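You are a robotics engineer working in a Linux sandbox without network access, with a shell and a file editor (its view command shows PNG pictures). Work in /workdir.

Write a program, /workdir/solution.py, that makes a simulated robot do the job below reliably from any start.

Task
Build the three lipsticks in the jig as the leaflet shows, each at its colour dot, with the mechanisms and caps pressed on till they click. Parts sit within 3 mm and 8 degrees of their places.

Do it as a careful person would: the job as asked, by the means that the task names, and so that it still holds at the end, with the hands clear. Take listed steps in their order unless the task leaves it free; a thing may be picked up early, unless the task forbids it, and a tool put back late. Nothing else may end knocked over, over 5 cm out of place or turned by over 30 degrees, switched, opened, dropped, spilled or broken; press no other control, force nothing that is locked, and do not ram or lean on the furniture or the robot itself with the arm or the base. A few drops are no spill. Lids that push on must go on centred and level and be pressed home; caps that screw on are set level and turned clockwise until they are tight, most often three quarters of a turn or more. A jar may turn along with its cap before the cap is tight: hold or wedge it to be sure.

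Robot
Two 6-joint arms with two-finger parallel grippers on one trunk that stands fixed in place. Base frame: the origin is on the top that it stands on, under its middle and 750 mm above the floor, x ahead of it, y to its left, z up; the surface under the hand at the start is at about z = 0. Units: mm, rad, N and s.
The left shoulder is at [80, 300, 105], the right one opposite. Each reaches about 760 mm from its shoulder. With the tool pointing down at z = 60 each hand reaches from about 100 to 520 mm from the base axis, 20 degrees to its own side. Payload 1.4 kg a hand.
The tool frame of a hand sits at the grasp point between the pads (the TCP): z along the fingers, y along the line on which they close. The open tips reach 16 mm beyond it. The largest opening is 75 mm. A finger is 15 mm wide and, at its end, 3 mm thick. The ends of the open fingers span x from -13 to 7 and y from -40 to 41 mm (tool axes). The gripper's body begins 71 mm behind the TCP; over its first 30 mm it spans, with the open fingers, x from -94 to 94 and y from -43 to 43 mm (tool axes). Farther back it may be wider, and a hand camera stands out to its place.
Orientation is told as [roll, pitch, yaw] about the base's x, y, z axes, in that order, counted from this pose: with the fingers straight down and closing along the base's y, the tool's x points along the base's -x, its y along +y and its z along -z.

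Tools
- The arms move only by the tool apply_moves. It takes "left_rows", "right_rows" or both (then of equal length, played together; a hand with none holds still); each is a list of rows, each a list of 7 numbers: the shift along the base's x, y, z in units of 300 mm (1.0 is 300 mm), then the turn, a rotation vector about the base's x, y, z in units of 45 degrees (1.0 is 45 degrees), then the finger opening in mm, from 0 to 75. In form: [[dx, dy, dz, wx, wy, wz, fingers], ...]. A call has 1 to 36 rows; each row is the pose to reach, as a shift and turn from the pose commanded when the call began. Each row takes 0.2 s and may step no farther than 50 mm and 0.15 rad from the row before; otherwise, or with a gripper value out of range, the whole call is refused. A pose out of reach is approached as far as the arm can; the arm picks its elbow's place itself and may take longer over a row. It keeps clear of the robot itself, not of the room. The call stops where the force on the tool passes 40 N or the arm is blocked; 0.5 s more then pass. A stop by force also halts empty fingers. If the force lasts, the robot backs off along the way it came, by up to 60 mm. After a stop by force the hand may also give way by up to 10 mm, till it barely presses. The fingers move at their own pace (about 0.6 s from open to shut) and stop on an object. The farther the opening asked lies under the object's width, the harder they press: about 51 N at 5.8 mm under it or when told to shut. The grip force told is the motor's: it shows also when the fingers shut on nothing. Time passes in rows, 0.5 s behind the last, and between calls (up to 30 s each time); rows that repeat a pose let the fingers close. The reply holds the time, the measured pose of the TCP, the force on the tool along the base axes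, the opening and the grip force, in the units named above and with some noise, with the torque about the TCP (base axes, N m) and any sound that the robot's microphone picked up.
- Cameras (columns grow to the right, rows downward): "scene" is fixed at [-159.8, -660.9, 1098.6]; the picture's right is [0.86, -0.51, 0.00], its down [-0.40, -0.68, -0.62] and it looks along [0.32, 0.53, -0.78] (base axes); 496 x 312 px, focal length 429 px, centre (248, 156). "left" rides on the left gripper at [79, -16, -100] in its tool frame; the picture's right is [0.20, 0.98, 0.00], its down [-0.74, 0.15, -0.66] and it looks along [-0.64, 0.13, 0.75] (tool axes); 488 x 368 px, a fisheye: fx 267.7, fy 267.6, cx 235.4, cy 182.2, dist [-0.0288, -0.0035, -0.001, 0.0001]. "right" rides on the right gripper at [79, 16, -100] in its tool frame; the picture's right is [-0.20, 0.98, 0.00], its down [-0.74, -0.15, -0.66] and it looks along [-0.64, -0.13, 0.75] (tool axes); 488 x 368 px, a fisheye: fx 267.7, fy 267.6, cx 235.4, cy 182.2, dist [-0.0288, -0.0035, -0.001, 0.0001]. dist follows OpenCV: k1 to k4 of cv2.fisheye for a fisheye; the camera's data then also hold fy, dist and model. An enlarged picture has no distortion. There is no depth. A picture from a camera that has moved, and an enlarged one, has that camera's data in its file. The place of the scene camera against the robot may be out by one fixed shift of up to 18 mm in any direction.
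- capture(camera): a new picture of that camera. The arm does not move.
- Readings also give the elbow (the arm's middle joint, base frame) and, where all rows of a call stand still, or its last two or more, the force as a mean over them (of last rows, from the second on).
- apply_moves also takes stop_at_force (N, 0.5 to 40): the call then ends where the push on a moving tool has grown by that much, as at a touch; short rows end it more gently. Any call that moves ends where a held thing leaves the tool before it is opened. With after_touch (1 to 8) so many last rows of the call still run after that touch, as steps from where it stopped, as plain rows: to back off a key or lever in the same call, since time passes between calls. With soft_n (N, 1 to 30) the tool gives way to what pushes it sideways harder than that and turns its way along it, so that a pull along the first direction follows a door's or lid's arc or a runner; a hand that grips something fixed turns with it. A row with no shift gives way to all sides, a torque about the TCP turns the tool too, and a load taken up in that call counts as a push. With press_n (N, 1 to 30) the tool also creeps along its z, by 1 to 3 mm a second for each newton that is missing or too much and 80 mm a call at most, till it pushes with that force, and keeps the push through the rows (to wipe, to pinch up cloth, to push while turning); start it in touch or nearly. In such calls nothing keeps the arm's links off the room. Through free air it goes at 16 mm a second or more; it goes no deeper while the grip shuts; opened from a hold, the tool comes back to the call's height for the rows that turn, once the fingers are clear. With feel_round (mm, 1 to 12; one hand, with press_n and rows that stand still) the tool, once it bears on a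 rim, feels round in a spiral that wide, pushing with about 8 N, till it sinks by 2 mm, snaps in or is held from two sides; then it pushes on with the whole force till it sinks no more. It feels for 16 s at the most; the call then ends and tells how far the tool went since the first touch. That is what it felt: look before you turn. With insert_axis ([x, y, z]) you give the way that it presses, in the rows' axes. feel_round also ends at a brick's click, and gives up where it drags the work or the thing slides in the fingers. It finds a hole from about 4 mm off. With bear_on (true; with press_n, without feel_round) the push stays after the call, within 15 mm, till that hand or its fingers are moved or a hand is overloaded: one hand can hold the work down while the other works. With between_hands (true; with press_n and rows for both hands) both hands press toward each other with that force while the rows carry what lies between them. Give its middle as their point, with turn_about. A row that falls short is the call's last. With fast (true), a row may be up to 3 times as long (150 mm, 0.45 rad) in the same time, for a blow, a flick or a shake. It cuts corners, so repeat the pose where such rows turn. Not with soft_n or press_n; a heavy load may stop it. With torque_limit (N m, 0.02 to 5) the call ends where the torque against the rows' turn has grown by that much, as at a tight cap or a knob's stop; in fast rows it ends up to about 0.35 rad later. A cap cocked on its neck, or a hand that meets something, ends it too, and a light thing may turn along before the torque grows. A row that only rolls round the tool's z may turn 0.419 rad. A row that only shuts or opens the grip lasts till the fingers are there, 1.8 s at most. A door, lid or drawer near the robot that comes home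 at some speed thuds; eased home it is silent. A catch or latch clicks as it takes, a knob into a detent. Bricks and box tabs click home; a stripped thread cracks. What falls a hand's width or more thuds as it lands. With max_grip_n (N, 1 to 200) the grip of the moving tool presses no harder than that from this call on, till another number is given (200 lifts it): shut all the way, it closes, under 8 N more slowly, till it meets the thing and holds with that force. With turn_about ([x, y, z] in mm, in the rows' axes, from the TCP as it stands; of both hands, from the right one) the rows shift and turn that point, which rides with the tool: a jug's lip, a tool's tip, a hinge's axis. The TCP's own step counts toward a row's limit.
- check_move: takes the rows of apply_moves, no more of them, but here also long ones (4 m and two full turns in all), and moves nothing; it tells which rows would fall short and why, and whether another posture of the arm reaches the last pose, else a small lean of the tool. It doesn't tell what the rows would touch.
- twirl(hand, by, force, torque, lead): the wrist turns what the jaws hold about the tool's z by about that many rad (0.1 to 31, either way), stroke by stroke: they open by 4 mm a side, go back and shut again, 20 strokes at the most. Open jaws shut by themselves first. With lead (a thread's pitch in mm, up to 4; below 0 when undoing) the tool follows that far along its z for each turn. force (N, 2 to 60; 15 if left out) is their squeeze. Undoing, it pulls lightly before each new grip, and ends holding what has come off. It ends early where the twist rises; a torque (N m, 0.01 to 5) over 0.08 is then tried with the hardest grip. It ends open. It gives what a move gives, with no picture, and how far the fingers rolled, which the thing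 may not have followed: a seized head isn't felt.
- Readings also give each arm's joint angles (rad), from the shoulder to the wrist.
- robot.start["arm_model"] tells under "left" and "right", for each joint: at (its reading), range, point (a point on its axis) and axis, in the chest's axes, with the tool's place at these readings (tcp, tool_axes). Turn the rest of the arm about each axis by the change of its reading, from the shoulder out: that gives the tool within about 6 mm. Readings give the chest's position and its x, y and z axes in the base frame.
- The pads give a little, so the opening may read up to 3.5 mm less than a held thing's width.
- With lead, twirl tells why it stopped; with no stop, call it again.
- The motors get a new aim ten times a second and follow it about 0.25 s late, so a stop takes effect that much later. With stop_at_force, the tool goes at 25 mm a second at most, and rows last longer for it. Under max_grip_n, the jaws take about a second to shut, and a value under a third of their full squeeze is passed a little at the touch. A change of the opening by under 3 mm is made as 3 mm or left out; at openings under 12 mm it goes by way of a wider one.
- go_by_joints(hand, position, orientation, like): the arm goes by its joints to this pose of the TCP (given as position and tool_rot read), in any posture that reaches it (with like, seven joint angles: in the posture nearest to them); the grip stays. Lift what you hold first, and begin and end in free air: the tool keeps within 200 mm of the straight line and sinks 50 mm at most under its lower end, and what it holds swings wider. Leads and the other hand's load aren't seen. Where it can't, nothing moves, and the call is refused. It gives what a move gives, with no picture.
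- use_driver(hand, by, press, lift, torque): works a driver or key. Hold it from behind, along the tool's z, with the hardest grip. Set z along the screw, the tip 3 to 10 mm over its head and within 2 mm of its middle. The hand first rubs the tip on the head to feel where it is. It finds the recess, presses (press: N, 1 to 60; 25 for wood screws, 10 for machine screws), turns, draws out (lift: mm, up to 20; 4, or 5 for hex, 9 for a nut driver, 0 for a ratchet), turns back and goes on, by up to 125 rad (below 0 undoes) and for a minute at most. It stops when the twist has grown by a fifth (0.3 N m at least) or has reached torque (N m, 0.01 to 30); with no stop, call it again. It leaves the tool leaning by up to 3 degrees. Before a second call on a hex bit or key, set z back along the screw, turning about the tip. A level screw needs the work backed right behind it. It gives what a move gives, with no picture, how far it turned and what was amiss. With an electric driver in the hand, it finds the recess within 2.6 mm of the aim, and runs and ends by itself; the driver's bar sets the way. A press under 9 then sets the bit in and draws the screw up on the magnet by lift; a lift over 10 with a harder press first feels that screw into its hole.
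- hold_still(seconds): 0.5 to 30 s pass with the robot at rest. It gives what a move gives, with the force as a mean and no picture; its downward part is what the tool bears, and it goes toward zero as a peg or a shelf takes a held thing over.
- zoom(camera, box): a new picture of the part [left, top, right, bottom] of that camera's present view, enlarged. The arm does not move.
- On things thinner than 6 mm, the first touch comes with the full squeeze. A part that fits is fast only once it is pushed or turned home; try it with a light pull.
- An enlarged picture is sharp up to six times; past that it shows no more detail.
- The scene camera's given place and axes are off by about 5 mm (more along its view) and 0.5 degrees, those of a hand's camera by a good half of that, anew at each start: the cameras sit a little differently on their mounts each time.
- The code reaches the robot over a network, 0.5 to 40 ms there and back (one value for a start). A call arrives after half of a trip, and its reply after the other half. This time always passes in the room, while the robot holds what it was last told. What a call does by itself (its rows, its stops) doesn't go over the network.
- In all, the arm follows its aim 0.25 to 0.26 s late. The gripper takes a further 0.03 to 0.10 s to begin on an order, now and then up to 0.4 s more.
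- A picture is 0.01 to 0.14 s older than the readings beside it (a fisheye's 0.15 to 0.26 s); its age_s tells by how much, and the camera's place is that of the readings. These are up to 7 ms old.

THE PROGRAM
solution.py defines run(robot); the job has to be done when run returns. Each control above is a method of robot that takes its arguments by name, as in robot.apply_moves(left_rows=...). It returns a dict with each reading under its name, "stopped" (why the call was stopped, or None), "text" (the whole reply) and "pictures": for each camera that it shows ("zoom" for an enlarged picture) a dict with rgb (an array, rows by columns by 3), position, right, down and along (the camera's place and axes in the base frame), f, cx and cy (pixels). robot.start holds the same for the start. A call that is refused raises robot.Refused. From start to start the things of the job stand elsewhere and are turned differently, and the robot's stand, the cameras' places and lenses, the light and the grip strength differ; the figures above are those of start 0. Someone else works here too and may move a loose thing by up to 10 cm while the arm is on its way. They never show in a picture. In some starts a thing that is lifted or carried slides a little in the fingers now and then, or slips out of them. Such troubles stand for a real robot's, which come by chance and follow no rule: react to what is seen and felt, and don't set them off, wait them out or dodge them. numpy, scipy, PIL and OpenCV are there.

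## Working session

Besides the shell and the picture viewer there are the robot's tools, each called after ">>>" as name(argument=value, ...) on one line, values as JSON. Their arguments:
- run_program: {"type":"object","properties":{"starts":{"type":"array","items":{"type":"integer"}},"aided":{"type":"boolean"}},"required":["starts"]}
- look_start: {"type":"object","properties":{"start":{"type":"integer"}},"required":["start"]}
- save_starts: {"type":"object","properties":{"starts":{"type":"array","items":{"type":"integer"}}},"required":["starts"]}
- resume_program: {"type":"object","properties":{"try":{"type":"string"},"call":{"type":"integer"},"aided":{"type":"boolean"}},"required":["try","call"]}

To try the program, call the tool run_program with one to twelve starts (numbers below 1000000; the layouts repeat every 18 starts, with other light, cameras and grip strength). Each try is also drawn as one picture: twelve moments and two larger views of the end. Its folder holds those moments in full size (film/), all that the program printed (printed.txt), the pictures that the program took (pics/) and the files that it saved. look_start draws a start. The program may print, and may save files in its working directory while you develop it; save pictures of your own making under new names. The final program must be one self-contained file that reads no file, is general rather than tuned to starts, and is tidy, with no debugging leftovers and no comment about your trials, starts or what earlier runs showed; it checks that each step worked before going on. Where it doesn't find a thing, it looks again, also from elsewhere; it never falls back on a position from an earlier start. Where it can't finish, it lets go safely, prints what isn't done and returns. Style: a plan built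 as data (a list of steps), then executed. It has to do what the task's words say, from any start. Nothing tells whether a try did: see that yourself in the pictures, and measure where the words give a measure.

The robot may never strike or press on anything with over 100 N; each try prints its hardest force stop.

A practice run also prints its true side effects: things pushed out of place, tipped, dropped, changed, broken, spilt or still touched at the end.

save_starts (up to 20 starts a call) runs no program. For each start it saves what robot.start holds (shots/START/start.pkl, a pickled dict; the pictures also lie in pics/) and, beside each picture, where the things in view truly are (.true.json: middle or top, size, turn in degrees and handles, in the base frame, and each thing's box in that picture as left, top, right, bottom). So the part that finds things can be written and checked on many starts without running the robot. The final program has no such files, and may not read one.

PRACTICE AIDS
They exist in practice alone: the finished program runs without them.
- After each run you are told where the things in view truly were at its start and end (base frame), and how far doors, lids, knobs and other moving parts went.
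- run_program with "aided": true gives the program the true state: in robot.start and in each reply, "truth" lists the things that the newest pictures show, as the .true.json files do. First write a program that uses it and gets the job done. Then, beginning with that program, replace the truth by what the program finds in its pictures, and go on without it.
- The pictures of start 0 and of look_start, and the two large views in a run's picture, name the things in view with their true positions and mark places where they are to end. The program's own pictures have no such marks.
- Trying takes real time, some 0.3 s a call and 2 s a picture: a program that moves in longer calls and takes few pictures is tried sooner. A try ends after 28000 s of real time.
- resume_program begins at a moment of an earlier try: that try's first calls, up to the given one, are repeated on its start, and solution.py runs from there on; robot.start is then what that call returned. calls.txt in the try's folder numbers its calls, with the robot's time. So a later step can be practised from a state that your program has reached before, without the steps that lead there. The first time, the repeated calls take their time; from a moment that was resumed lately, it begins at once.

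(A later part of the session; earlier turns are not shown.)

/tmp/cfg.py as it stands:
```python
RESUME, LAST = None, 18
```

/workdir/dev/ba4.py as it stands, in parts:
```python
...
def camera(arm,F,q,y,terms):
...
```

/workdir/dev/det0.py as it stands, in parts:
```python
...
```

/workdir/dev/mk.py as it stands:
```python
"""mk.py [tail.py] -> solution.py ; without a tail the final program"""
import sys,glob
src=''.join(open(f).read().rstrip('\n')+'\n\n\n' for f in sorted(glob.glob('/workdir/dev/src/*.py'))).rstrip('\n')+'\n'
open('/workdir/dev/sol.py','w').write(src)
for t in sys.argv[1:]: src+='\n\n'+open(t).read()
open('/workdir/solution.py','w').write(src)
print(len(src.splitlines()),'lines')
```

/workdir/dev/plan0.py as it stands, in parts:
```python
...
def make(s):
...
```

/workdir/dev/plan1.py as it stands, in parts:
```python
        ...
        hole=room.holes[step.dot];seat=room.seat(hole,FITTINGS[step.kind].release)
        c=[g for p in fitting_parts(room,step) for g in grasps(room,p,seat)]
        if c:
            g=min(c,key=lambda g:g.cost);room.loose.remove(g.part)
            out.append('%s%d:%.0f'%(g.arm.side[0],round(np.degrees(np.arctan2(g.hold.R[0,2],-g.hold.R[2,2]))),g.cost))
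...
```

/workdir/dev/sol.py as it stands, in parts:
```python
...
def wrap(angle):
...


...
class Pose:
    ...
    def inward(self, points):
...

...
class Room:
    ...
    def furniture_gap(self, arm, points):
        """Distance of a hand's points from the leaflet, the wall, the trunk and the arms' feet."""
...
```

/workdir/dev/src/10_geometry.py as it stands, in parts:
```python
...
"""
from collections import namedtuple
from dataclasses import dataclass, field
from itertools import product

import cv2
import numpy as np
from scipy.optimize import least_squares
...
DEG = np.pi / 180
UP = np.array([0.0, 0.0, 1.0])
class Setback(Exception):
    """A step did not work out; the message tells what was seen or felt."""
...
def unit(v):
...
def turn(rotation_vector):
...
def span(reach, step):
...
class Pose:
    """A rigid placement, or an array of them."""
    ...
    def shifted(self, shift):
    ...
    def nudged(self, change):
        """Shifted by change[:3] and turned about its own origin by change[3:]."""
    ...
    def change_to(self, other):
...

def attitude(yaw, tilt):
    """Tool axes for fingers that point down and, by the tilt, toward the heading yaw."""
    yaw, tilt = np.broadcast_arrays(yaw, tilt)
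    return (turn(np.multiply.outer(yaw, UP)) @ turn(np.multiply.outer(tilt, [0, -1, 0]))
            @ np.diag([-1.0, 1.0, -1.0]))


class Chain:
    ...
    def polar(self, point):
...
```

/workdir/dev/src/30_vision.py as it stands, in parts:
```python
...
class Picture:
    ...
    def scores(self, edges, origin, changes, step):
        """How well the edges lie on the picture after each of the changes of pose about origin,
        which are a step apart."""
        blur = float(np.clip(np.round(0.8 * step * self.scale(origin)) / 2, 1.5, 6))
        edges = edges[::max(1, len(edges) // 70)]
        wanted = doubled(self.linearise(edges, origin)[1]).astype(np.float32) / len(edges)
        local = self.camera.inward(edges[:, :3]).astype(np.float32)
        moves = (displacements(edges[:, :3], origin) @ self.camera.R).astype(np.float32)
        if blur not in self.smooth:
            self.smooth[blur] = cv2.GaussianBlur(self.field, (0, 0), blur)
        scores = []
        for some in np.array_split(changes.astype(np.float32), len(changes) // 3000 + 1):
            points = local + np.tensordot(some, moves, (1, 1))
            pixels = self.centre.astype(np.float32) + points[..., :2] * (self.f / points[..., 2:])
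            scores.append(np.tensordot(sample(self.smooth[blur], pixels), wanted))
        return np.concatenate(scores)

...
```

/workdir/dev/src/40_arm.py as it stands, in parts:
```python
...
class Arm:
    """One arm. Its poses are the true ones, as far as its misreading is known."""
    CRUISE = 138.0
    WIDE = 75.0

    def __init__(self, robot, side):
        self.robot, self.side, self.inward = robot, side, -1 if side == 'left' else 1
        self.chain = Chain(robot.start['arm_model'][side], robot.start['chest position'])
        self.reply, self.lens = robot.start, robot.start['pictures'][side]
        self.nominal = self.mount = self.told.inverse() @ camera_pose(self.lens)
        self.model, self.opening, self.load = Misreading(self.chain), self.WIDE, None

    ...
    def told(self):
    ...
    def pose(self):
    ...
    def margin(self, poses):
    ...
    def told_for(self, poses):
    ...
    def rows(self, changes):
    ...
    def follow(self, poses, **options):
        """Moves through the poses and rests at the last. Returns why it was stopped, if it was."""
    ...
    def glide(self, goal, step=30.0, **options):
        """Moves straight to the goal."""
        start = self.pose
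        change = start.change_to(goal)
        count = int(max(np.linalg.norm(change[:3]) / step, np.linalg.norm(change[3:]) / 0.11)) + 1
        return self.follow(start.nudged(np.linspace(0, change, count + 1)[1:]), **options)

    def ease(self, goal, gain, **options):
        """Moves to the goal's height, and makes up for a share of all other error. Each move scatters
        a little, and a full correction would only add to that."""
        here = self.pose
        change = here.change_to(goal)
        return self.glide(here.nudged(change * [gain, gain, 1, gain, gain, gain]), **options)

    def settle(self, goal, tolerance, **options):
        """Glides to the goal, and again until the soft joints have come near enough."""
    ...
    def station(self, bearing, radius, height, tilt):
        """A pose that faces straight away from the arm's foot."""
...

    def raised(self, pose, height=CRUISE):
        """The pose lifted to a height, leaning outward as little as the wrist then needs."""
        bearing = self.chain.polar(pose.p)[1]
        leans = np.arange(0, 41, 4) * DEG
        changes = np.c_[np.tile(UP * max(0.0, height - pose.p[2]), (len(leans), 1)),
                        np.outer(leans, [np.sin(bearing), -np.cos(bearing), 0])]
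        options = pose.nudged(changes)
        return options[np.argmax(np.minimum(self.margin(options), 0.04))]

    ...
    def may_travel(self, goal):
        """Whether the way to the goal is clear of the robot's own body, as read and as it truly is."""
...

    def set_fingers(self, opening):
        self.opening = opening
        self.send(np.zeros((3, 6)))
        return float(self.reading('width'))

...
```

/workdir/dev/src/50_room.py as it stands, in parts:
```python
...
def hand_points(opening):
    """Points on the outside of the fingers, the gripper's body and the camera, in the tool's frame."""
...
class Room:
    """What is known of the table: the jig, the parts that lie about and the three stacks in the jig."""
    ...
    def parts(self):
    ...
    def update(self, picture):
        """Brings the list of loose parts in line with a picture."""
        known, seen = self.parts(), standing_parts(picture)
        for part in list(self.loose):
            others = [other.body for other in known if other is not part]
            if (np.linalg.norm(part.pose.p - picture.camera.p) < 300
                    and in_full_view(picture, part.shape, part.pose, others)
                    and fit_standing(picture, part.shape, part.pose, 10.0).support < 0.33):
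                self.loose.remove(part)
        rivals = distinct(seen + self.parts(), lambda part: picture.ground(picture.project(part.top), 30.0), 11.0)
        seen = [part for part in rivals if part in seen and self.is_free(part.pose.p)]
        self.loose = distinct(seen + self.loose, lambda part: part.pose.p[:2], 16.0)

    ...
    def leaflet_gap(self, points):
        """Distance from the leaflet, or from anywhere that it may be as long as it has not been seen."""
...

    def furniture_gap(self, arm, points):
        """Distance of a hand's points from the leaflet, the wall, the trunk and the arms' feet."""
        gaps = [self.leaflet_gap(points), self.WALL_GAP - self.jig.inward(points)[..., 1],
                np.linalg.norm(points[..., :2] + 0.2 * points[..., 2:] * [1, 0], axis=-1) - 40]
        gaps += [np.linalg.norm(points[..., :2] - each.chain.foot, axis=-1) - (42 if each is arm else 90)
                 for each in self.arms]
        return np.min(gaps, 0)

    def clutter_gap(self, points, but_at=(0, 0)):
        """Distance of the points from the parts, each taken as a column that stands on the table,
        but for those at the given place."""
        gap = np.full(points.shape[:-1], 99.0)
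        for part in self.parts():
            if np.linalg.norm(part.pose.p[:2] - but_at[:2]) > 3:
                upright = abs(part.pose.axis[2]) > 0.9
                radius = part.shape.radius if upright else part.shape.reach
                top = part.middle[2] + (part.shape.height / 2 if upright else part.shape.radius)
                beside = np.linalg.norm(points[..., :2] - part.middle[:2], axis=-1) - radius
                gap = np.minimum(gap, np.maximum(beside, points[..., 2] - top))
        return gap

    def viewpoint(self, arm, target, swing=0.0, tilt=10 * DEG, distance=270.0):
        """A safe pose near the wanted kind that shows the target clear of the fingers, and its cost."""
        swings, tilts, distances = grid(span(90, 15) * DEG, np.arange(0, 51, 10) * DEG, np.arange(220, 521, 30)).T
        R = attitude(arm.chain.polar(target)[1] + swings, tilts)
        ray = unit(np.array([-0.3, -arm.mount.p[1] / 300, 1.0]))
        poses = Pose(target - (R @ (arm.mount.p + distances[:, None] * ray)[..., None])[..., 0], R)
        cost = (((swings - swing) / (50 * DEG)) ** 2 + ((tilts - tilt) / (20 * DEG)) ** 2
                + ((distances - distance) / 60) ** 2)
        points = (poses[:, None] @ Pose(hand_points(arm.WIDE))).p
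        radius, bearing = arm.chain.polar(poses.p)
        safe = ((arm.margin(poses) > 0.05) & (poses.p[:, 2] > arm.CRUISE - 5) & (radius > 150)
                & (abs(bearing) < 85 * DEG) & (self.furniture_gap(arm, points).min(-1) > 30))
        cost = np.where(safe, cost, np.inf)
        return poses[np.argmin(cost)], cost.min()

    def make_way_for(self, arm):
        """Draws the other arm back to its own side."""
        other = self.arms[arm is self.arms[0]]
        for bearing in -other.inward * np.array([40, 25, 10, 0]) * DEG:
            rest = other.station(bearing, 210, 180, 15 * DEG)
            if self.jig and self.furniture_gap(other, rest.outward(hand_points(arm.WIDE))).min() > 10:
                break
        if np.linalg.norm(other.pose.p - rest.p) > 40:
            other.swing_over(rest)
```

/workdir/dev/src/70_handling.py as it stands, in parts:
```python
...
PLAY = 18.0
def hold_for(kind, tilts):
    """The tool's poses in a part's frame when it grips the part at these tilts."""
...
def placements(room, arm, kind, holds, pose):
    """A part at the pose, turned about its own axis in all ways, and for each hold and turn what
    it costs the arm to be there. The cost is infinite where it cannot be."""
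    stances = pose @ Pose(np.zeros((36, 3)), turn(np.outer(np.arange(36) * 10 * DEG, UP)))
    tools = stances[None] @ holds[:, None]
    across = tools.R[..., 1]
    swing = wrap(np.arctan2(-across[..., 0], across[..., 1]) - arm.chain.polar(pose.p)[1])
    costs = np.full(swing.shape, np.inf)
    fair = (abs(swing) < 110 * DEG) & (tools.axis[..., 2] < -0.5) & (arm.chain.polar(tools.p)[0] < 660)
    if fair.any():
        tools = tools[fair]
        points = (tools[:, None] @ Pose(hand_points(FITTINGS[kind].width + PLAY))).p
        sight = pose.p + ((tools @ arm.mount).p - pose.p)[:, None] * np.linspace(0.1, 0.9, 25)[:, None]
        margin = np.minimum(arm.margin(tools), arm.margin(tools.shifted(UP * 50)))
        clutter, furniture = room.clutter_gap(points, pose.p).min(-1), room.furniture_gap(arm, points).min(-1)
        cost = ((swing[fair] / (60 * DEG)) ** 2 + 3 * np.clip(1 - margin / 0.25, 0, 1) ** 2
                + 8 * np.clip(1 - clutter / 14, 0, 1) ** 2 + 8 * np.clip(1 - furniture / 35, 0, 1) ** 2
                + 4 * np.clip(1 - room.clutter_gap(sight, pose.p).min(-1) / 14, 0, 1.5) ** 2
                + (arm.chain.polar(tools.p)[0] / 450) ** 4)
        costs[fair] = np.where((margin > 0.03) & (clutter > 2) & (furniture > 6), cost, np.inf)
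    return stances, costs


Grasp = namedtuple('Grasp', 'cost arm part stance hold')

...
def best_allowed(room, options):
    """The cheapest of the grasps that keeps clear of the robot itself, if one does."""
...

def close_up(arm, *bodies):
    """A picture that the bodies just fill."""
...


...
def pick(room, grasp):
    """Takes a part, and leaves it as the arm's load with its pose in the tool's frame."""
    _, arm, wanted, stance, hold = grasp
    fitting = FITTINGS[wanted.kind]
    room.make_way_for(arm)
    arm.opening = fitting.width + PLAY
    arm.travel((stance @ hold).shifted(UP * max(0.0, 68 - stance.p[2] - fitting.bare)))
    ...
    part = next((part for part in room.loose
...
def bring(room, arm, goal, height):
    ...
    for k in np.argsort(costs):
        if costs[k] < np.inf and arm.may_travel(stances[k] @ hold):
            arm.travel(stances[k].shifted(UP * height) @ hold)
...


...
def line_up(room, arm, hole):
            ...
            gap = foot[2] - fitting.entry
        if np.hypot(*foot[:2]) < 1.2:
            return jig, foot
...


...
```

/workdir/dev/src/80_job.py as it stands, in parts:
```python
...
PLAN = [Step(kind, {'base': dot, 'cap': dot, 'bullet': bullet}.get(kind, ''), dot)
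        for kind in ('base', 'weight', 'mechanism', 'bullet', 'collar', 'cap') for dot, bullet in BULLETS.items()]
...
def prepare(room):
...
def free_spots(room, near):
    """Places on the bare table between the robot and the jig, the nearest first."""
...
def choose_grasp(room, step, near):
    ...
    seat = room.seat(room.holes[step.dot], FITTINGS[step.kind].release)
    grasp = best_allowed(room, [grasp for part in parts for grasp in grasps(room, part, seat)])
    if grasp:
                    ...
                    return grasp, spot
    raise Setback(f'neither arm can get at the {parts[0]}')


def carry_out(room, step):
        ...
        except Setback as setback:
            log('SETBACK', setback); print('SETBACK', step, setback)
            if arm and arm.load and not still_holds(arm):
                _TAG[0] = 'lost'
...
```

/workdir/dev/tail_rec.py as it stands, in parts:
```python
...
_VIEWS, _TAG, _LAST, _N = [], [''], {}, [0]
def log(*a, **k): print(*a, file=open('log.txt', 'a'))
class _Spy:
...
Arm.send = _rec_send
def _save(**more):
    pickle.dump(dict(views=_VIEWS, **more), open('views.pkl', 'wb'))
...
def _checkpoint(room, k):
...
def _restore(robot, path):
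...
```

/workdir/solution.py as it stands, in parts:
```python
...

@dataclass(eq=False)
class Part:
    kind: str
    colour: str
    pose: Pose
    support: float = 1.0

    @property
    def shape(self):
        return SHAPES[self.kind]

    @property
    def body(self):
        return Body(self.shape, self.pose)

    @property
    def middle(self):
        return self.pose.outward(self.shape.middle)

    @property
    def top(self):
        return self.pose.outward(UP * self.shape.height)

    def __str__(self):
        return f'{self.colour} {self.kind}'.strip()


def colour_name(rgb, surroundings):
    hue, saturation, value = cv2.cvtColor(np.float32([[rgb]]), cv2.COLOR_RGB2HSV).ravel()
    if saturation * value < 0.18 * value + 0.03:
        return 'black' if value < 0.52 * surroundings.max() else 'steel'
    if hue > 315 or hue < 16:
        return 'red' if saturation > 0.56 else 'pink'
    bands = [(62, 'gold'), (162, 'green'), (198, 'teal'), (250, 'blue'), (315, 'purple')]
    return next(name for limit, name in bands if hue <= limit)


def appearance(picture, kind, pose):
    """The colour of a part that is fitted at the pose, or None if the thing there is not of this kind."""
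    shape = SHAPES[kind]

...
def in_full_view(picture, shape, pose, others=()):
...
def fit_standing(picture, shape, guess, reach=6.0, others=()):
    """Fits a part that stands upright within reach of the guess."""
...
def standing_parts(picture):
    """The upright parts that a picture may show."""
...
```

```bash
cd /workdir
python - <<'E'
p='dev/src/10_geometry.py';s=open(p).read()
s=s.replace('import cv2\n','import cv2\n',1).replace('from collections import namedtuple\n','import re\nfrom collections import namedtuple\n')
s=s.replace('''def attitude(yaw, tilt):''','''def joined(*series):
    """One array of poses from single poses and arrays of them."""
    return Pose(np.vstack([poses.p for poses in series]), np.vstack([poses.R.reshape(-1, 3, 3) for poses in series]))


def straight(start, goal, step=30.0):
    """Poses that lead from the start straight to the goal."""
    change = start.change_to(goal)
    count = int(max(np.linalg.norm(change[:3]) / step, np.linalg.norm(change[3:]) / 0.11)) + 1
    return start.nudged(np.linspace(0, change, count + 1)[1:])


def attitude(yaw, tilt):''')
open(p,'w').write(s)

p='dev/src/40_arm.py';s=open(p).read()
s=s.replace('''    CRUISE = 138.0
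''','''    CRUISE, INNER, OUTER = 138.0, 180.0, 330.0
''')
old=s[s.index('        start = self.pose\n        change = start.change_to(goal)'):s.index('    def ease(')]
s=s.replace(old,'''        return self.follow(straight(self.pose, goal, step), **options)

''')
old=s[s.index('    def raised(self'):s.index('    def set_fingers(self')]
new='''    def raised(self, pose):
        """The pose lifted to where the hand and its load clear everything on the table, away from
        the arm's foot and leaning outward as little as the wrist then needs."""
        if pose.p[2] > self.CRUISE - 6:
            return pose
        radius, bearing = self.chain.polar(pose.p)
        outward = np.array([np.cos(bearing), np.sin(bearing), 0])
        shift = UP * (self.CRUISE - pose.p[2]) + outward * max(0.0, self.INNER - radius)
        leans = np.outer(np.arange(0, 41, 4) * DEG, np.cross(outward, UP))
        options = pose.nudged(np.c_[np.tile(shift, (len(leans), 1)), leans])
        return options[np.argmax(np.minimum(self.margin(options), 0.04))]

    def climb(self, pose):
        """Poses from the pose straight up out of the parts, and on to the raised pose."""
        clear = pose.shifted(UP * max(0.0, 88 - pose.p[2]))
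        return joined(straight(pose, clear), straight(clear, self.raised(pose)))

    def arc(self, start, goal):
        """Poses from start to goal that swing round the arm's foot, drawn in so as to pass the leaflet."""
        def in_polar(pose, limit):
            radius, bearing = self.chain.polar(pose.p)
            spin = Rotation.from_matrix(turn(-UP * bearing) @ pose.R @ attitude(0.0, 0.0))
            return np.array([min(radius, limit), bearing, pose.p[2], *spin.as_euler('zyx')])

        limit = self.OUTER if np.linalg.norm(goal.p - start.p) > 40 else np.inf
        knots = [in_polar(start, np.inf), in_polar(start, limit), in_polar(goal, limit), in_polar(goal, np.inf)]
        way = [knots[0]]
        for a, b in zip(knots, knots[1:]):
            change = abs(b - a)
            length = np.linalg.norm(change[:3] * [1, max(a[0], b[0]), 1])
            count = int(np.ceil(max(length / 35, (change[1] + np.linalg.norm(change[3:])) / 0.13)))
            way += list(np.linspace(a, b, count + 1)[1:])
        radius, bearing, height, *angles = np.transpose(way)
        spin = Rotation.from_euler('zyx', np.transpose(angles)).as_matrix()
        return Pose(np.c_[self.chain.foot + (radius * [np.cos(bearing), np.sin(bearing)]).T, height],
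                    turn(np.outer(bearing, UP)) @ spin @ attitude(0.0, 0.0))

    def rise(self):
        if self.pose.p[2] < self.CRUISE - 6:
            self.follow(self.climb(self.pose))

    def swing_over(self, goal):
        """Rises and swings to over the goal, or to the goal itself if that is high enough."""
        self.rise()
        stopped = self.follow(self.arc(self.pose, self.raised(goal)))
        if stopped:
            raise Setback(f'the {self.side} arm was stopped on its way: {stopped}')

    def travel(self, goal):
        """Rises, swings over and comes down on the goal."""
        self.swing_over(goal)
        self.settle(goal, 4.0)

    def can_reach(self, goal):
        """Whether the robot finds the way to the goal clear of its own body, with a little to spare."""
        self.rise()
        ends = joined(goal.shifted(UP * 45), goal)
        spare = np.r_[6 * unit(self.chain.foot - goal.p[:2]), 0]
        way = joined(self.arc(self.pose, self.raised(goal))[::-2][::-1], ends[0], ends.shifted(spare))
        text = self.robot.check_move(**self.rows(self.told.change_to(self.told_for(way))))['text']
        short = re.search(r'fall short: row [\\d, ]*?(\\d+) \\(', text)
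        return 'body' not in text and not (short and int(short[1]) > len(way.p) - 3)

'''
s=s.replace(old,new)
open(p,'w').write(s)

p='dev/src/50_room.py';s=open(p).read()
s=s.replace('''        known, seen = self.parts(), standing_parts(picture)
        for part in list(self.loose):
            others = [other.body for other in known if other is not part]
            if (np.linalg.norm(part.pose.p - picture.camera.p) < 300
                    and in_full_view(picture, part.shape, part.pose, others)
                    and fit_standing(picture, part.shape, part.pose, 10.0).support < 0.33):
                self.loose.remove(part)
''','''        known, seen = self.parts(), standing_parts(picture)
        for part in [part for part in self.loose if np.linalg.norm(part.pose.p - picture.camera.p) < 300]:
            others = [other.body for other in known if other is not part]
            twins = [twin for twin in seen if str(twin) == str(part) and np.linalg.norm(twin.pose.p - part.pose.p) < 20]
            if twins:
                part.pose = max(twins, key=lambda twin: twin.support).pose
            elif (in_full_view(picture, part.shape, part.pose, others)
                  and fit_standing(picture, part.shape, part.pose, 7.0).support < 0.33):
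                self.loose.remove(part)
''')
s=s.replace('''    def make_way_for(self, arm):''','''    def allows(self, arm, goal):
        """Whether the arm can go to the goal, and leave it again, without touching furniture or itself."""
        over = arm.raised(goal)
        way = joined(arm.climb(goal), arm.arc(over, arm.station(arm.chain.polar(goal.p)[1], 250, over.p[2], 0.0))[:9])
        if self.leaflet_gap((way[:, None] @ Pose(hand_points(42.0))).p).min() < 8:
            return False
        self.make_way_for(arm)
        return arm.can_reach(goal)

    def make_way_for(self, arm):''')
open(p,'w').write(s)

p='dev/src/70_handling.py';s=open(p).read()
old=s[s.index("Grasp = namedtuple("):s.index('def close_up(')]
new='''@dataclass(eq=False)
class Grasp:
    """A way to take a part: its pose, turned as suits the arm, and the tool's pose in its frame."""
    arm: Arm
    part: Part
    stance: Pose
    hold: Pose
    cost: float


def grasps(room, part):
    """The ways for either arm to take a part."""
    tilts, options = span(40, 5) * DEG, []
    holds = hold_for(part.kind, tilts)
    for arm in room.arms:
        stances, costs = placements(room, arm, part.kind, holds, part.pose)
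        for hold, tilt, some in zip(holds, tilts, costs):
            options += [Grasp(arm, part, stances[k], hold, cost + ((tilt - 8 * DEG) / (20 * DEG)) ** 2)
                        for k, cost in enumerate(some) if cost < np.inf]
    return options


def leading_to(room, options, goal):
    """Those of the grasps with which the part can then be brought to the goal, the best first."""
    total = {}
    for arm in room.arms:
        own = [grasp for grasp in options if grasp.arm is arm]
        holds = {id(grasp.hold): grasp.hold for grasp in own}
        if own:
            later = dict(zip(holds, placements(room, arm, own[0].part.kind, joined(*holds.values()), goal)[1].min(1)))
            total.update({grasp: grasp.cost + later[id(grasp.hold)] for grasp in own})
    return sorted((grasp for grasp in total if total[grasp] < np.inf), key=total.get)


def best_grasp(room, options, goal):
    """The best grasp for the goal that the robot allows. Those that it does not are struck off."""
    for grasp in leading_to(room, options, goal):
        if room.allows(grasp.arm, grasp.stance @ grasp.hold):
            return grasp
        options.remove(grasp)
    return None


'''
s=s.replace(old,new)
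s=s.replace("    _, arm, wanted, stance, hold = grasp\n","    arm, wanted, stance, hold = grasp.arm, grasp.part, grasp.stance, grasp.hold\n")
s=s.replace("    room.make_way_for(arm)\n    arm.opening = fitting.width + PLAY","    arm.opening = fitting.width + PLAY")
s=s.replace("arm.may_travel(stances[k] @ hold)","room.allows(arm, stances[k] @ hold)")
s=s.replace("if np.hypot(*foot[:2]) < 1.2:","if np.hypot(*foot[:2]) < 1.7:")
open(p,'w').write(s)

p='dev/src/80_job.py';s=open(p).read()
old=s[s.index("    grasp = best_allowed(room, [grasp for"):s.index("    raise Setback(f'neither arm")]
new='''    options = [grasp for part in parts for grasp in grasps(room, part)]
    grasp = best_grasp(room, options, seat)
    if grasp:
        return grasp, None
    for spot in free_spots(room, parts[0].pose.p):
        if leading_to(room, options, spot) and leading_to(room, grasps(room, Part(*step[:2], spot)), seat):
            grasp = best_grasp(room, options, spot)
            if grasp:
                return grasp, spot
'''
s=s.replace(old,new)
open(p,'w').write(s)
p='dev/src/30_vision.py';s=open(p).read()
s=s.replace("(self.f / points[..., 2:])","(self.f / np.maximum(points[..., 2:], 1))")
open(p,'w').write(s)
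E
grep "STEP 1[01]" runs/023_start{16,4,1,17}/log.txt | cut -c1-120; grep "STEP 9" runs/023_start17/log.txt
cat > dev/cfg_resume.py <<'E'
# resumes from the checkpoint whose hand places match
RESUME = 'auto'
E
cat > dev/tail_go.py <<'E'
def _find_checkpoint(robot):
    import glob
    here = np.r_[robot.start['left_position'], robot.start['right_position']]
    for name, k, call in RESUME:
        text = open(f'/workdir/runs/{name}/texts.txt').read()
        places = [[eval(x) for x in _re.findall(side + r'_position: (\[.*\])', block)] for block in _re.split(r'^#(?=\d+ )', text, flags=_re.M)[1:] if int(block.split()[0]) <= call for side in ('left', 'right')]
        last = [p for p in places if p][-2:]
        if np.abs(np.r_[last[0][0], last[1][0]] - here).max() < 3: return name, k
    raise RuntimeError('no checkpoint')
def run(robot):
    robot = _Spy(robot)
    try:
        if RESUME:
            name, first = _find_checkpoint(robot)
            room = _restore(robot, f'/workdir/runs/{name}/ck{first:02d}.pkl')
        else:
            room, first = Room([Arm(robot, side) for side in ('left', 'right')]), 0
            _TAG[0] = 'prepare'
            prepare(room)
            log('holes', room.holes, 'leaflet', room.leaflet and room.leaflet.p)
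            log('PARTS', *[f'{p} {p.pose.p.round()} {p.support:.2f};' for p in room.loose])
        for k, step in list(enumerate(PLAN))[first:LAST]:
            _checkpoint(room, k)
            _TAG[0] = f'{k} {step.kind}'
            log(f'STEP {k} {step} at call {_N[0]}')
            carry_out(room, step)
    except Setback as e:
        print('GAVE UP', e)
    except Exception:
        _tb.print_exc()
    finally:
        _save()
E
cat > dev/res.py <<'E'
"""res.py last run:step ... -> builds solution.py that resumes at any of these checkpoints"""
import sys,re,os
L=[]
for a in sys.argv[2:]:
    n,k=a.split(':');c=int(re.search(rf'STEP {k} .* at call (\d+)',open(f'/workdir/runs/{n}/log.txt').read())[1]);L.append((n,int(k),c))
open('/tmp/cfg.py','w').write(f'RESUME, LAST = {L or None}, {sys.argv[1]}\n');print(L)
os.system('cd /workdir; python dev/mk.py dev/tail_rec.py /tmp/cfg.py dev/tail_go.py')
E
rm dev/cfg_resume.py
python dev/res.py 12 023_start16:11 023_start4:11 023_start1:10 023_start17:9
sed -i 's/c=\[g for p in fitting_parts(room,step) for g in grasps(room,p,seat)\]/c=leading_to(room,[g for p in fitting_parts(room,step) for g in grasps(room,p)],seat)/; s/g=min(c,key=lambda g:g.cost);/g=c[0];/' dev/plan1.py; cd dev; python plan1.py 16
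```

```text
runs/023_start16/log.txt:STEP 10 Step(kind='bullet', colour='red', dot='black') at call 406
runs/023_start16/log.txt:STEP 11 Step(kind='bullet', colour='purple', dot='teal') at call 457
runs/023_start4/log.txt:STEP 10 Step(kind='bullet', colour='red', dot='black') at call 434
runs/023_start4/log.txt:STEP 11 Step(kind='bullet', colour='purple', dot='teal') at call 479
runs/023_start1/log.txt:STEP 10 Step(kind='bullet', colour='red', dot='black') at call 405
runs/023_start17/log.txt:STEP 10 Step(kind='bullet', colour='red', dot='black') at call 477
runs/023_start17/log.txt:STEP 11 Step(kind='bullet', colour='purple', dot='teal') at call 508
STEP 9 Step(kind='bullet', colour='pink', dot='red') at call 437
1530 lines
[('023_start16', 11, 457), ('023_start4', 11, 479), ('023_start1', 10, 405), ('023_start17', 9, 437)]
16 l5:0 l10:1 l10:0 l10:0 l10:1 l10:1 l15:1 l20:2 l25:3 l15:1 l10:1 l-10:7 l15:0 l10:1 l15:1 l10:0 l10:0 l10:0 8s
```

```bash
cd /workdir; sed -i 's/250, over.p\[2\], 0.0))\[:9\])/250, over.p[2], 0.0)))/' dev/src/50_room.py; python dev/res.py 12 023_start16:11 023_start4:11 023_start1:10 023_start17:9
```

```text
1530 lines
[('023_start16', 11, 457), ('023_start4', 11, 479), ('023_start1', 10, 405), ('023_start17', 9, 437)]
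```

>>> resume_program(try="023_start16", call=457, aided=true)

```text
start 16: the program ran to its end; ended at 550 s after 48 calls; force stops 0; side effects: none; picture: runs/024_start16/film.png
truly, at the start (base frame, mm): red lipstick base middle [156.0, 475.0, 19.0], turned -79.0 degrees; steel weight middle [309.0, 36.0, 10.0], turned -97.0 degrees; pink dummy bullet middle [79.0, 3.0, 20.0], turned 38.0 degrees; gold collar middle [215.0, 486.0, 9.0], turned -79.0 degrees; black lipstick base middle [167.0, 420.0, 19.0], turned -79.0 degrees; steel weight middle [302.0, -19.0, 10.0], turned -97.0 degrees; red dummy bullet middle [457.0, 411.0, 20.0], turned -111.0 degrees; gold collar middle [368.0, 28.0, 9.0], turned -97.0 degrees; teal lipstick base middle [146.0, 530.0, 19.0], turned -79.0 degrees; steel weight middle [294.0, -75.0, 10.0], turned -97.0 degrees; purple dummy bullet middle [133.0, 268.0, 20.0], turned 77.0 degrees; gold collar middle [354.0, -83.0, 9.0], turned -97.0 degrees; silver mechanism middle [428.0, 21.0, 31.0], turned -97.0 degrees; red lipstick cap middle [285.0, 442.0, 24.0], turned -79.0 degrees; silver mechanism middle [421.0, -35.0, 31.0], turned -97.0 degrees; black lipstick cap middle [264.0, 552.0, 24.0], turned -79.0 degrees
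truly, at the end (base frame, mm): red lipstick base middle [279.0, 296.0, 23.0], turned -157.0 degrees; gold collar middle [215.0, 486.0, 9.0], turned -79.0 degrees; black lipstick base middle [279.0, 230.0, 23.0], turned 172.0 degrees; red dummy bullet middle [279.0, 230.0, 65.0], turned -135.0 degrees; gold collar middle [368.0, 28.0, 9.0], turned -97.0 degrees; teal lipstick base middle [279.0, 164.0, 23.0], turned -173.0 degrees; purple dummy bullet middle [133.0, 268.0, 20.0], turned 77.0 degrees; gold collar middle [354.0, -83.0, 9.0], turned -97.0 degrees; silver mechanism middle [279.0, 296.0, 51.0], turned -67.0 degrees; red lipstick cap middle [285.0, 442.0, 24.0], turned -79.0 degrees; silver mechanism middle [279.0, 230.0, 51.0], turned -48.0 degrees; black lipstick cap middle [264.0, 552.0, 24.0], turned -79.0 degrees; silver mechanism middle [279.0, 164.0, 51.0], turned -77.0 degrees; teal lipstick cap middle [274.0, 497.0, 24.0], turned -79.0 degrees; bullet rack middle [390.0, 230.0, 7.0], turned -90.0 degrees; red nest middle [260.0, -308.0, 21.0], turned -90.0 degrees
SETBACK Step(kind='bullet', colour='purple', dot='teal') neither arm can get at the purple bullet
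SETBACK Step(kind='bullet', colour='purple', dot='teal') neither arm can get at the purple bullet
SETBACK Step(kind='bullet', colour='purple', dot='teal') neither arm can get at the purple bullet
SETBACK Step(kind='bullet', colour='purple', dot='teal') neither arm can get at the purple bullet
SETBACK Step(kind='bullet', colour='purple', dot='teal') neither arm can get at the purple bullet
SETBACK Step(kind='bullet', colour='purple', dot='teal') neither arm can get at the purple bullet
SETBACK Step(kind='bullet', colour='purple', dot='teal') neither arm can get at the purple bullet
SETBACK Step(kind='bullet', colour='purple', dot='teal') neither arm can get at the purple bullet
GAVE UP too many setbacks
```

```bash
cd /workdir; d=$(ls -d runs/* | tail -1); echo $d; cut -c1-160 $d/log.txt | head -70; grep -c check_move $d/texts.txt
```

```text
runs/024_start16
STEP 11 Step(kind='bullet', colour='purple', dot='teal') at call 457
SETBACK neither arm can get at the purple bullet
SETBACK neither arm can get at the purple bullet
SETBACK neither arm can get at the purple bullet
SETBACK neither arm can get at the purple bullet
SETBACK neither arm can get at the purple bullet
SETBACK neither arm can get at the purple bullet
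SETBACK neither arm can get at the purple bullet
SETBACK neither arm can get at the purple bullet
48
```

```bash
cd /workdir; head -12 runs/024_start16/texts.txt | cut -c1-220; cd dev; python - <<'E'
from plan0 import *
room=make(16);arm=room.arms[0]
part=[p for p in room.loose if p.colour=='purple'][0];print(part.pose.p)
room.loose=[p for p in room.loose if p.kind in('cap','collar')]
b=arm.chain.polar(part.pose.p)[1]
for tilt in range(-40,1,10):
    row=[]
    for swing in (-60,-45,-30,0,15,30,45,60,75):
        tool=Pose(part.pose.p,turn(UP*(b+swing*DEG)))@hold_for('bullet',np.array([tilt*DEG]))[0]
        P=tool.outward(hand_points(30))
        row.append('%5.2f %5.2f %3d|'%(arm.margin(tool),arm.margin(tool.shifted(UP*50)),room.furniture_gap(arm,P).min()))
    print(tilt,*row)
E
```

```text
#458 check_move []
left hand would fall short: row 8, 9, 10 (row 8: the arm would meet the robot's body; short by 12.0 mm and 0.0 rad; no clear posture reaches the last pose from here)
#459 check_move []
left hand would fall short: row 7, 8, 9 (row 7: the arm would meet the robot's body; short by 6.0 mm and 0.017 rad; no clear posture reaches the last pose from here; it does with the tool turned by [-0.017, 0.209, 0.157]
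#460 check_move []
left hand would fall short: row 6, 7, 8 (row 6: the arm would meet the robot's body; short by 10.0 mm and 0.035 rad; no clear posture reaches the last pose from here; it does with the tool turned by [-0.105, 0.401, 0.314
#461 check_move []
left hand would fall short: row 8, 9, 10 (row 8: the arm would meet the robot's body; short by 9.0 mm and 0.035 rad; no clear posture reaches the last pose from here; it does with the tool turned by [0.035, 0.384, 0.349]
#462 check_move []
left hand would fall short: row 8, 9 (row 8: the arm would meet the robot's body; short by 4.0 mm and 0.0 rad; another posture of the arm reaches the last pose)
#463 check_move []
left hand would fall short: row 8, 9, 10 (row 8: the arm would meet the robot's body; short by 18.0 mm and 0.052 rad; no clear posture reaches the last pose from here)
[138.68 263.68   0.  ]
-40  0.27  0.04  18|  0.24  0.03  18|  0.22  0.01  20|  0.21  0.00  21|  0.21  0.00  22|  0.23  0.01  20|  0.25  0.03  18|  0.27  0.04  18|  0.29  0.06  17|
-30  0.31  0.08   7|  0.30  0.07   2|  0.28  0.06  -1|  0.27  0.05  -3|  0.28  0.06   0|  0.29  0.06  -1|  0.30  0.07   2|  0.31  0.08   7|  0.32  0.08   6|
-20  0.34  0.11  -2|  0.34  0.11  -8|  0.34  0.11 -20|  0.33  0.11 -28|  0.33  0.11 -24|  0.34  0.11 -20|  0.34  0.11  -8|  0.34  0.11  -2|  0.34  0.10   8|
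-10  0.36  0.14   2|  0.37  0.15 -16|  0.37  0.15 -28|  0.38  0.15 -40|  0.38  0.15 -38|  0.37  0.15 -28|  0.37  0.14 -16|  0.36  0.13   2|  0.34  0.12   2|
0  0.36  0.15   0|  0.38  0.17  -6|  0.40  0.18 -27|  0.41  0.19 -41|  0.40  0.19 -37|  0.39  0.18 -27|  0.38  0.17  -6|  0.36  0.15   0|  0.33  0.13  -5|
```

```bash
cd /workdir; python - <<'E'
p='dev/src/50_room.py';s=open(p).read()
old=s[s.index('    def furniture_gap('):s.index('    def clutter_gap(')]
new='''    def furniture_gap(self, points):
        """Distance of the points from the leaflet, the wall and the trunk."""
        return np.min([self.leaflet_gap(points), self.WALL_GAP - self.jig.inward(points)[..., 1],
                       np.linalg.norm(points[..., :2] + 0.2 * points[..., 2:] * [1, 0], axis=-1) - 40], 0)

    def elbow_room(self, arm, points):
        """Distance of a hand's points from the furniture and, roughly, from the arms' feet."""
        return np.min([self.furniture_gap(points)] + [
            np.linalg.norm(points[..., :2] - each.chain.foot, axis=-1) - (42 if each is arm else 90)
            for each in self.arms], 0)

'''
s=s.replace(old,new).replace('self.furniture_gap(arm, points)','self.elbow_room(arm, points)').replace('self.furniture_gap(other, rest','self.furniture_gap(rest')
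open(p,'w').write(s)
p='dev/src/70_handling.py';s=open(p).read()
s=s.replace("room.furniture_gap(arm, points).min(-1)\n","room.furniture_gap(points).min(-1)\n")
s=s.replace("8 * np.clip(1 - furniture / 35, 0, 1) ** 2\n","5 * np.clip(1 - furniture / 35, 0, 1) ** 2\n                + 3 * np.clip(1 - room.elbow_room(arm, points).min(-1) / 35, 0, 2.5) ** 2\n")
open(p,'w').write(s)
p='dev/src/80_job.py';s=open(p).read()
s=s.replace("            log('SETBACK', setback); print('SETBACK', step, setback)\n","            log('SETBACK', setback); print('SETBACK', *step, setback)\n            if 'neither' in str(setback): raise\n")
open(p,'w').write(s)
p='dev/tail_rec.py';s=open(p).read()
s=s.replace("def _save(**more):","""_pick = pick
def pick(room, g):
    t = g.stance @ g.hold
    log(f'  PICK {g.part} {g.part.pose.p.round()} {g.arm.side} tilt {np.degrees(np.arctan2(g.hold.R[0, 2], -g.hold.R[2, 2])):.0f} swing {np.degrees(wrap(np.arctan2(-t.R[0, 1], t.R[1, 1]) - g.arm.chain.polar(t.p)[1])):.0f} cost {g.cost:.1f} call {_N[0]}')
    return _pick(room, g)
def _save(**more):""")
open(p,'w').write(s)
E
python dev/res.py 12 023_start16:11 023_start4:11 023_start1:10 023_start17:9
```

```text
1540 lines
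[('023_start16', 11, 457), ('023_start4', 11, 479), ('023_start1', 10, 405), ('023_start17', 9, 437)]
```

>>> resume_program(try="023_start16", call=457, aided=true)

```text
start 16: the program ran to its end; ended at 561 s after 259 calls; force stops 0; side effects: none; picture: runs/025_start16/film.png
truly, at the start (base frame, mm): red lipstick base middle [156.0, 475.0, 19.0], turned -79.0 degrees; steel weight middle [309.0, 36.0, 10.0], turned -97.0 degrees; pink dummy bullet middle [79.0, 3.0, 20.0], turned 38.0 degrees; gold collar middle [215.0, 486.0, 9.0], turned -79.0 degrees; black lipstick base middle [167.0, 420.0, 19.0], turned -79.0 degrees; steel weight middle [302.0, -19.0, 10.0], turned -97.0 degrees; red dummy bullet middle [457.0, 411.0, 20.0], turned -111.0 degrees; gold collar middle [368.0, 28.0, 9.0], turned -97.0 degrees; teal lipstick base middle [146.0, 530.0, 19.0], turned -79.0 degrees; steel weight middle [294.0, -75.0, 10.0], turned -97.0 degrees; purple dummy bullet middle [133.0, 268.0, 20.0], turned 77.0 degrees; gold collar middle [354.0, -83.0, 9.0], turned -97.0 degrees; silver mechanism middle [428.0, 21.0, 31.0], turned -97.0 degrees; red lipstick cap middle [285.0, 442.0, 24.0], turned -79.0 degrees; silver mechanism middle [421.0, -35.0, 31.0], turned -97.0 degrees; black lipstick cap middle [264.0, 552.0, 24.0], turned -79.0 degrees
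truly, at the end (base frame, mm): red lipstick base middle [279.0, 296.0, 23.0], turned -157.0 degrees; pink dummy bullet middle [279.0, 296.0, 65.0], turned 146.0 degrees; gold collar middle [215.0, 486.0, 9.0], turned -79.0 degrees; black lipstick base middle [279.0, 230.0, 23.0], turned 172.0 degrees; red dummy bullet middle [279.0, 230.0, 65.0], turned -135.0 degrees; gold collar middle [368.0, 28.0, 9.0], turned -97.0 degrees; teal lipstick base middle [279.0, 164.0, 23.0], turned -173.0 degrees; purple dummy bullet middle [133.0, 268.0, 20.0], turned 77.0 degrees; gold collar middle [354.0, -83.0, 9.0], turned -97.0 degrees; silver mechanism middle [279.0, 296.0, 51.0], turned -67.0 degrees; red lipstick cap middle [285.0, 442.0, 24.0], turned -79.0 degrees; silver mechanism middle [279.0, 230.0, 51.0], turned -48.0 degrees; black lipstick cap middle [264.0, 552.0, 24.0], turned -79.0 degrees; silver mechanism middle [279.0, 164.0, 51.0], turned -77.0 degrees; teal lipstick cap middle [274.0, 497.0, 24.0], turned -79.0 degrees; white shell tray middle [215.0, 486.0, 6.0], turned -79.0 degrees
SETBACK bullet purple teal neither arm can get at the purple bullet
GAVE UP neither arm can get at the purple bullet
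```

```bash
cd /workdir; d=$(ls -d runs/* | tail -1); echo $d; cut -c1-160 $d/log.txt | head -70; grep -c check_move $d/texts.txt
```

```text
runs/025_start16
STEP 11 Step(kind='bullet', colour='purple', dot='teal') at call 457
SETBACK neither arm can get at the purple bullet
258
```

```bash
cd /workdir; grep "hand" runs/025_start16/texts.txt | sed -E 's/; no clear.*|; another.*//; s/[0-9.]+ rad//' | sed -E 's/row [0-9]+:/:/' | awk '{n=gsub(/,/,","); sub(/row [0-9, ]+\(/,"("); print n+1, $0}' | sort | uniq -c | sort -k2,2n -k1,1nr | cut -c1-130 | head -40
cat > dev/tail_near.py <<'E'
def run(robot):
    robot = _Spy(robot)
    room = _restore(robot, '/workdir/runs/023_start16/ck11.pkl')
    part = [p for p in room.loose if p.colour == 'purple'][0]
    print(part.pose.p)
    for arm, tilts, swings in ((room.arms[0], range(-40, 11, 10), (-75, -60, -45, -30, -15, 0, 15, 30, 45, 60)), (room.arms[1], range(25, 46, 5), (-45, -30, -15, 0, 15, 30, 45))):
        room.make_way_for(arm); arm.rise()
        b = arm.chain.polar(part.pose.p)[1]
        arm.swing_over(arm.station(b, 250, 140, 10*DEG))
        log(arm.side, swings)
        for tilt in tilts:
            row = []
            for swing in swings:
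                tool = Pose(part.pose.p, turn(UP*(b+swing*DEG))) @ hold_for('bullet', np.array([tilt*DEG]))[0]
                cell = ''
                for lift in (0, 22, 45):
                    goal = tool.shifted(UP*lift)
                    if arm.margin(goal) < 0: cell += '  j'; continue
                    way = joined(arm.station(b, 250, 80, 10*DEG), Pose(arm.station(b, 250, 80, 0.).p, goal.R), goal)
                    t = robot.check_move(**arm.rows(arm.told.change_to(arm.told_for(way))))['text']
                    m = re.search(r'short by ([\d.]+) mm', t)
                    cell += '  .' if not m else '%3d' % float(m[1]) if 'body' in t else '  ?'
                row.append(cell)
            log('%4d' % tilt, *row, sep='|')
E
python dev/mk.py dev/tail_rec.py dev/tail_near.py
```

```text
      4 1 left hand would fall short: (: the arm would meet the robot's body; short by 6.0 mm and 
      2 1 left hand would fall short: (: the arm would meet the robot's body; short by 7.0 mm and 
      1 1 left hand would fall short: (: the arm would meet the robot's body; short by 15.0 mm and 
      1 1 left hand would fall short: (: the arm would meet the robot's body; short by 31.0 mm and 
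      1 1 left hand would fall short: (: the arm would meet the robot's body; short by 4.0 mm and 
      1 1 left hand would fall short: (: the arm would meet the robot's body; short by 45.0 mm and 
      1 1 left hand would fall short: (: the arm would meet the robot's body; short by 5.0 mm and 
      1 1 right hand would fall short: (: the arm would meet the robot's body; short by 33.0 mm and 
      1 1 right hand would fall short: (: the arm would meet the robot's body; short by 35.0 mm and 
      5 2 left hand would fall short: (: the arm would meet the robot's body; short by 5.0 mm and 
      4 2 left hand would fall short: (: the arm would meet the robot's body; short by 7.0 mm and 
      2 2 left hand would fall short: (: the arm would meet the robot's body; short by 3.0 mm and 
      2 2 left hand would fall short: (: the arm would meet the robot's body; short by 6.0 mm and 
      1 2 left hand would fall short: (: the arm would meet the robot's body; short by 4.0 mm and 
      1 2 left hand would fall short: (: the arm would meet the robot's body; short by 8.0 mm and 
      1 2 left hand would fall short: (: the arm would meet the robot's body; short by 9.0 mm and 
     13 3 left hand would fall short: (: the arm would meet the robot's body; short by 16.0 mm and 
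     12 3 left hand would fall short: (: the arm would meet the robot's body; short by 14.0 mm and 
     11 3 left hand would fall short: (: the arm would meet the robot's body; short by 9.0 mm and 
     10 3 left hand would fall short: (: the arm would meet the robot's body; short by 12.0 mm and 
     10 3 left hand would fall short: (: the arm would meet the robot's body; short by 28.0 mm and 
      9 3 left hand would fall short: (: the arm would meet the robot's body; short by 25.0 mm and 
      8 3 left hand would fall short: (: the arm would meet the robot's body; short by 11.0 mm and 
      8 3 left hand would fall short: (: the arm would meet the robot's body; short by 18.0 mm and 
      8 3 left hand would fall short: (: the arm would meet the robot's body; short by 22.0 mm and 
      7 3 left hand would fall short: (: the arm would meet the robot's body; short by 10.0 mm and 
      7 3 left hand would fall short: (: the arm would meet the robot's body; short by 17.0 mm and 
      7 3 left hand would fall short: (: the arm would meet the robot's body; short by 6.0 mm and 
      6 3 left hand would fall short: (: the arm would meet the robot's body; short by 15.0 mm and 
      6 3 left hand would fall short: (: the arm would meet the robot's body; short by 19.0 mm and 
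      6 3 left hand would fall short: (: the arm would meet the robot's body; short by 20.0 mm and 
      5 3 left hand would fall short: (: the arm would meet the robot's body; short by 21.0 mm and 
      5 3 left hand would fall short: (: the arm would meet the robot's body; short by 27.0 mm and 
      5 3 left hand would fall short: (: the arm would meet the robot's body; short by 7.0 mm and 
      5 3 left hand would fall short: (: the arm would meet the robot's body; short by 8.0 mm and 
      4 3 left hand would fall short: (: the arm would meet the robot's body; short by 13.0 mm and 
      4 3 left hand would fall short: (: the arm would meet the robot's body; short by 23.0 mm and 
      4 3 left hand would fall short: (: the arm would meet the robot's body; short by 24.0 mm and 
      4 3 left hand would fall short: (: the arm would meet the robot's body; short by 26.0 mm and 
      4 3 left hand would fall short: (: the arm would meet the robot's body; short by 29.0 mm and 
1529 lines
```

>>> resume_program(try="023_start16", call=457)

```text
start 16: the program ran to its end; ended at 565 s after 261 calls; force stops 0; side effects: none; picture: runs/026_start16/film.png
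truly, at the start (base frame, mm): red lipstick base middle [156.0, 475.0, 19.0], turned -79.0 degrees; steel weight middle [309.0, 36.0, 10.0], turned -97.0 degrees; pink dummy bullet middle [79.0, 3.0, 20.0], turned 38.0 degrees; gold collar middle [215.0, 486.0, 9.0], turned -79.0 degrees; black lipstick base middle [167.0, 420.0, 19.0], turned -79.0 degrees; steel weight middle [302.0, -19.0, 10.0], turned -97.0 degrees; red dummy bullet middle [457.0, 411.0, 20.0], turned -111.0 degrees; gold collar middle [368.0, 28.0, 9.0], turned -97.0 degrees; teal lipstick base middle [146.0, 530.0, 19.0], turned -79.0 degrees; steel weight middle [294.0, -75.0, 10.0], turned -97.0 degrees; purple dummy bullet middle [133.0, 268.0, 20.0], turned 77.0 degrees; gold collar middle [354.0, -83.0, 9.0], turned -97.0 degrees; silver mechanism middle [428.0, 21.0, 31.0], turned -97.0 degrees; red lipstick cap middle [285.0, 442.0, 24.0], turned -79.0 degrees; silver mechanism middle [421.0, -35.0, 31.0], turned -97.0 degrees; black lipstick cap middle [264.0, 552.0, 24.0], turned -79.0 degrees
truly, at the end (base frame, mm): red lipstick base middle [279.0, 296.0, 23.0], turned -157.0 degrees; pink dummy bullet middle [279.0, 296.0, 65.0], turned 146.0 degrees; gold collar middle [215.0, 486.0, 9.0], turned -79.0 degrees; black lipstick base middle [279.0, 230.0, 23.0], turned 172.0 degrees; red dummy bullet middle [279.0, 230.0, 65.0], turned -135.0 degrees; gold collar middle [368.0, 28.0, 9.0], turned -97.0 degrees; teal lipstick base middle [279.0, 164.0, 23.0], turned -173.0 degrees; purple dummy bullet middle [133.0, 268.0, 20.0], turned 77.0 degrees; gold collar middle [354.0, -83.0, 9.0], turned -97.0 degrees; silver mechanism middle [279.0, 296.0, 51.0], turned -67.0 degrees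; red lipstick cap middle [285.0, 442.0, 24.0], turned -79.0 degrees; silver mechanism middle [279.0, 230.0, 51.0], turned -48.0 degrees; black lipstick cap middle [264.0, 552.0, 24.0], turned -79.0 degrees; silver mechanism middle [279.0, 164.0, 51.0], turned -77.0 degrees; teal lipstick cap middle [274.0, 497.0, 24.0], turned -79.0 degrees; white shell tray middle [215.0, 486.0, 6.0], turned -79.0 degrees
[135.12 268.33  -0.52]
```

```bash
cd /workdir; d=$(ls -d runs/* | tail -1); grep -v "#" $d/log.txt
```

```text
left (-75, -60, -45, -30, -15, 0, 15, 30, 45, 60)
 -40  10  6  4  15 11  6   ?  ?  ?   ?  ?  ?   ?  ?  ?   ?  ?  j   ?  ?  j   ?  ?  ?   ?  ?  ?   ?  ?  ?
 -30  13 12  9  18  8  4  20 15  8   ?  ?  ?   ?  ?  ?   ?  ?  ?   ?  ?  ?   ?  ?  ?   .  .  .   .  .  .
 -20  21 17 12  20 12  9  32 16  6  32 24 14  32 25 17  24 14  5   5  .  .   .  .  .   .  .  .   4  5  4
 -10  29 23 15  24 20 16  40 23 12  51 37 24  52 38 28  44 30 19  17  .  .   .  .  4   5  8  6  16 15  9
   0  34 28 21  33 28 23  40 29 18  70 56 35  77 64 45  70 57 40  33 19  4  10 11  9  19 17 13  26 23 17
  10  39 33 26  41 36 28  37 32 25  86 77 60 100 92 80  96 87 74  55 39 11  25 22 16  31 28 21  36 32 24
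right (-45, -30, -15, 0, 15, 30, 45)
  25   j  j  j   j  j  j 100  j  j  92  j  j  82  j  j   j  j  j   j  j  j
  30 233  j  j 200195  j  98 94  ?  90 85  ?  80 75  ?  69 62  j  54  j  j
  35 232229  j 203198194  98 92  ?  90 84  ?  79 73  ?  67 61  ?  52 45  j
  40 235232224 212200195 163 92  ?  88 82  ?  77 71  ?  67 59  .  50 43  .
  45 235233230 211209205 165164  ?  89 83  ?  78 71  ?  64 57  .  50 42  .
```

```bash
cd /workdir; cat > dev/tail_near.py <<'E'
def run(robot):
    robot = _Spy(robot)
    room = _restore(robot, '/workdir/runs/023_start16/ck11.pkl')
    part = [p for p in room.loose if p.colour == 'purple'][0]
    arm = room.arms[0]
    options = grasps(room, part)
    seat = room.seat(room.holes['teal'], 38.)
    direct = leading_to(room, options, seat)
    spots = free_spots(room, part.pose.p); log([s.p[:2] for s in spots])
    relay = leading_to(room, options, spots[0])
    for g in sorted(options, key=lambda g: g.cost):
        t = g.stance @ g.hold
        tilt, swing = np.degrees(np.arctan2(g.hold.R[0, 2], -g.hold.R[2, 2])), np.degrees(wrap(np.arctan2(-t.R[0, 1], t.R[1, 1]) - g.arm.chain.polar(t.p)[1]))
        if g.arm is arm and tilt < -12 and 20 < swing < 75:
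            ok = room.allows(arm, t)
            log(f'{tilt:.0f} {swing:.0f} {g.cost:.1f} {g in direct} {g in relay} {ok}', _LAST['check_move']['text'][21:110])
E
python dev/mk.py dev/tail_rec.py dev/tail_near.py
```

```text
1521 lines
```

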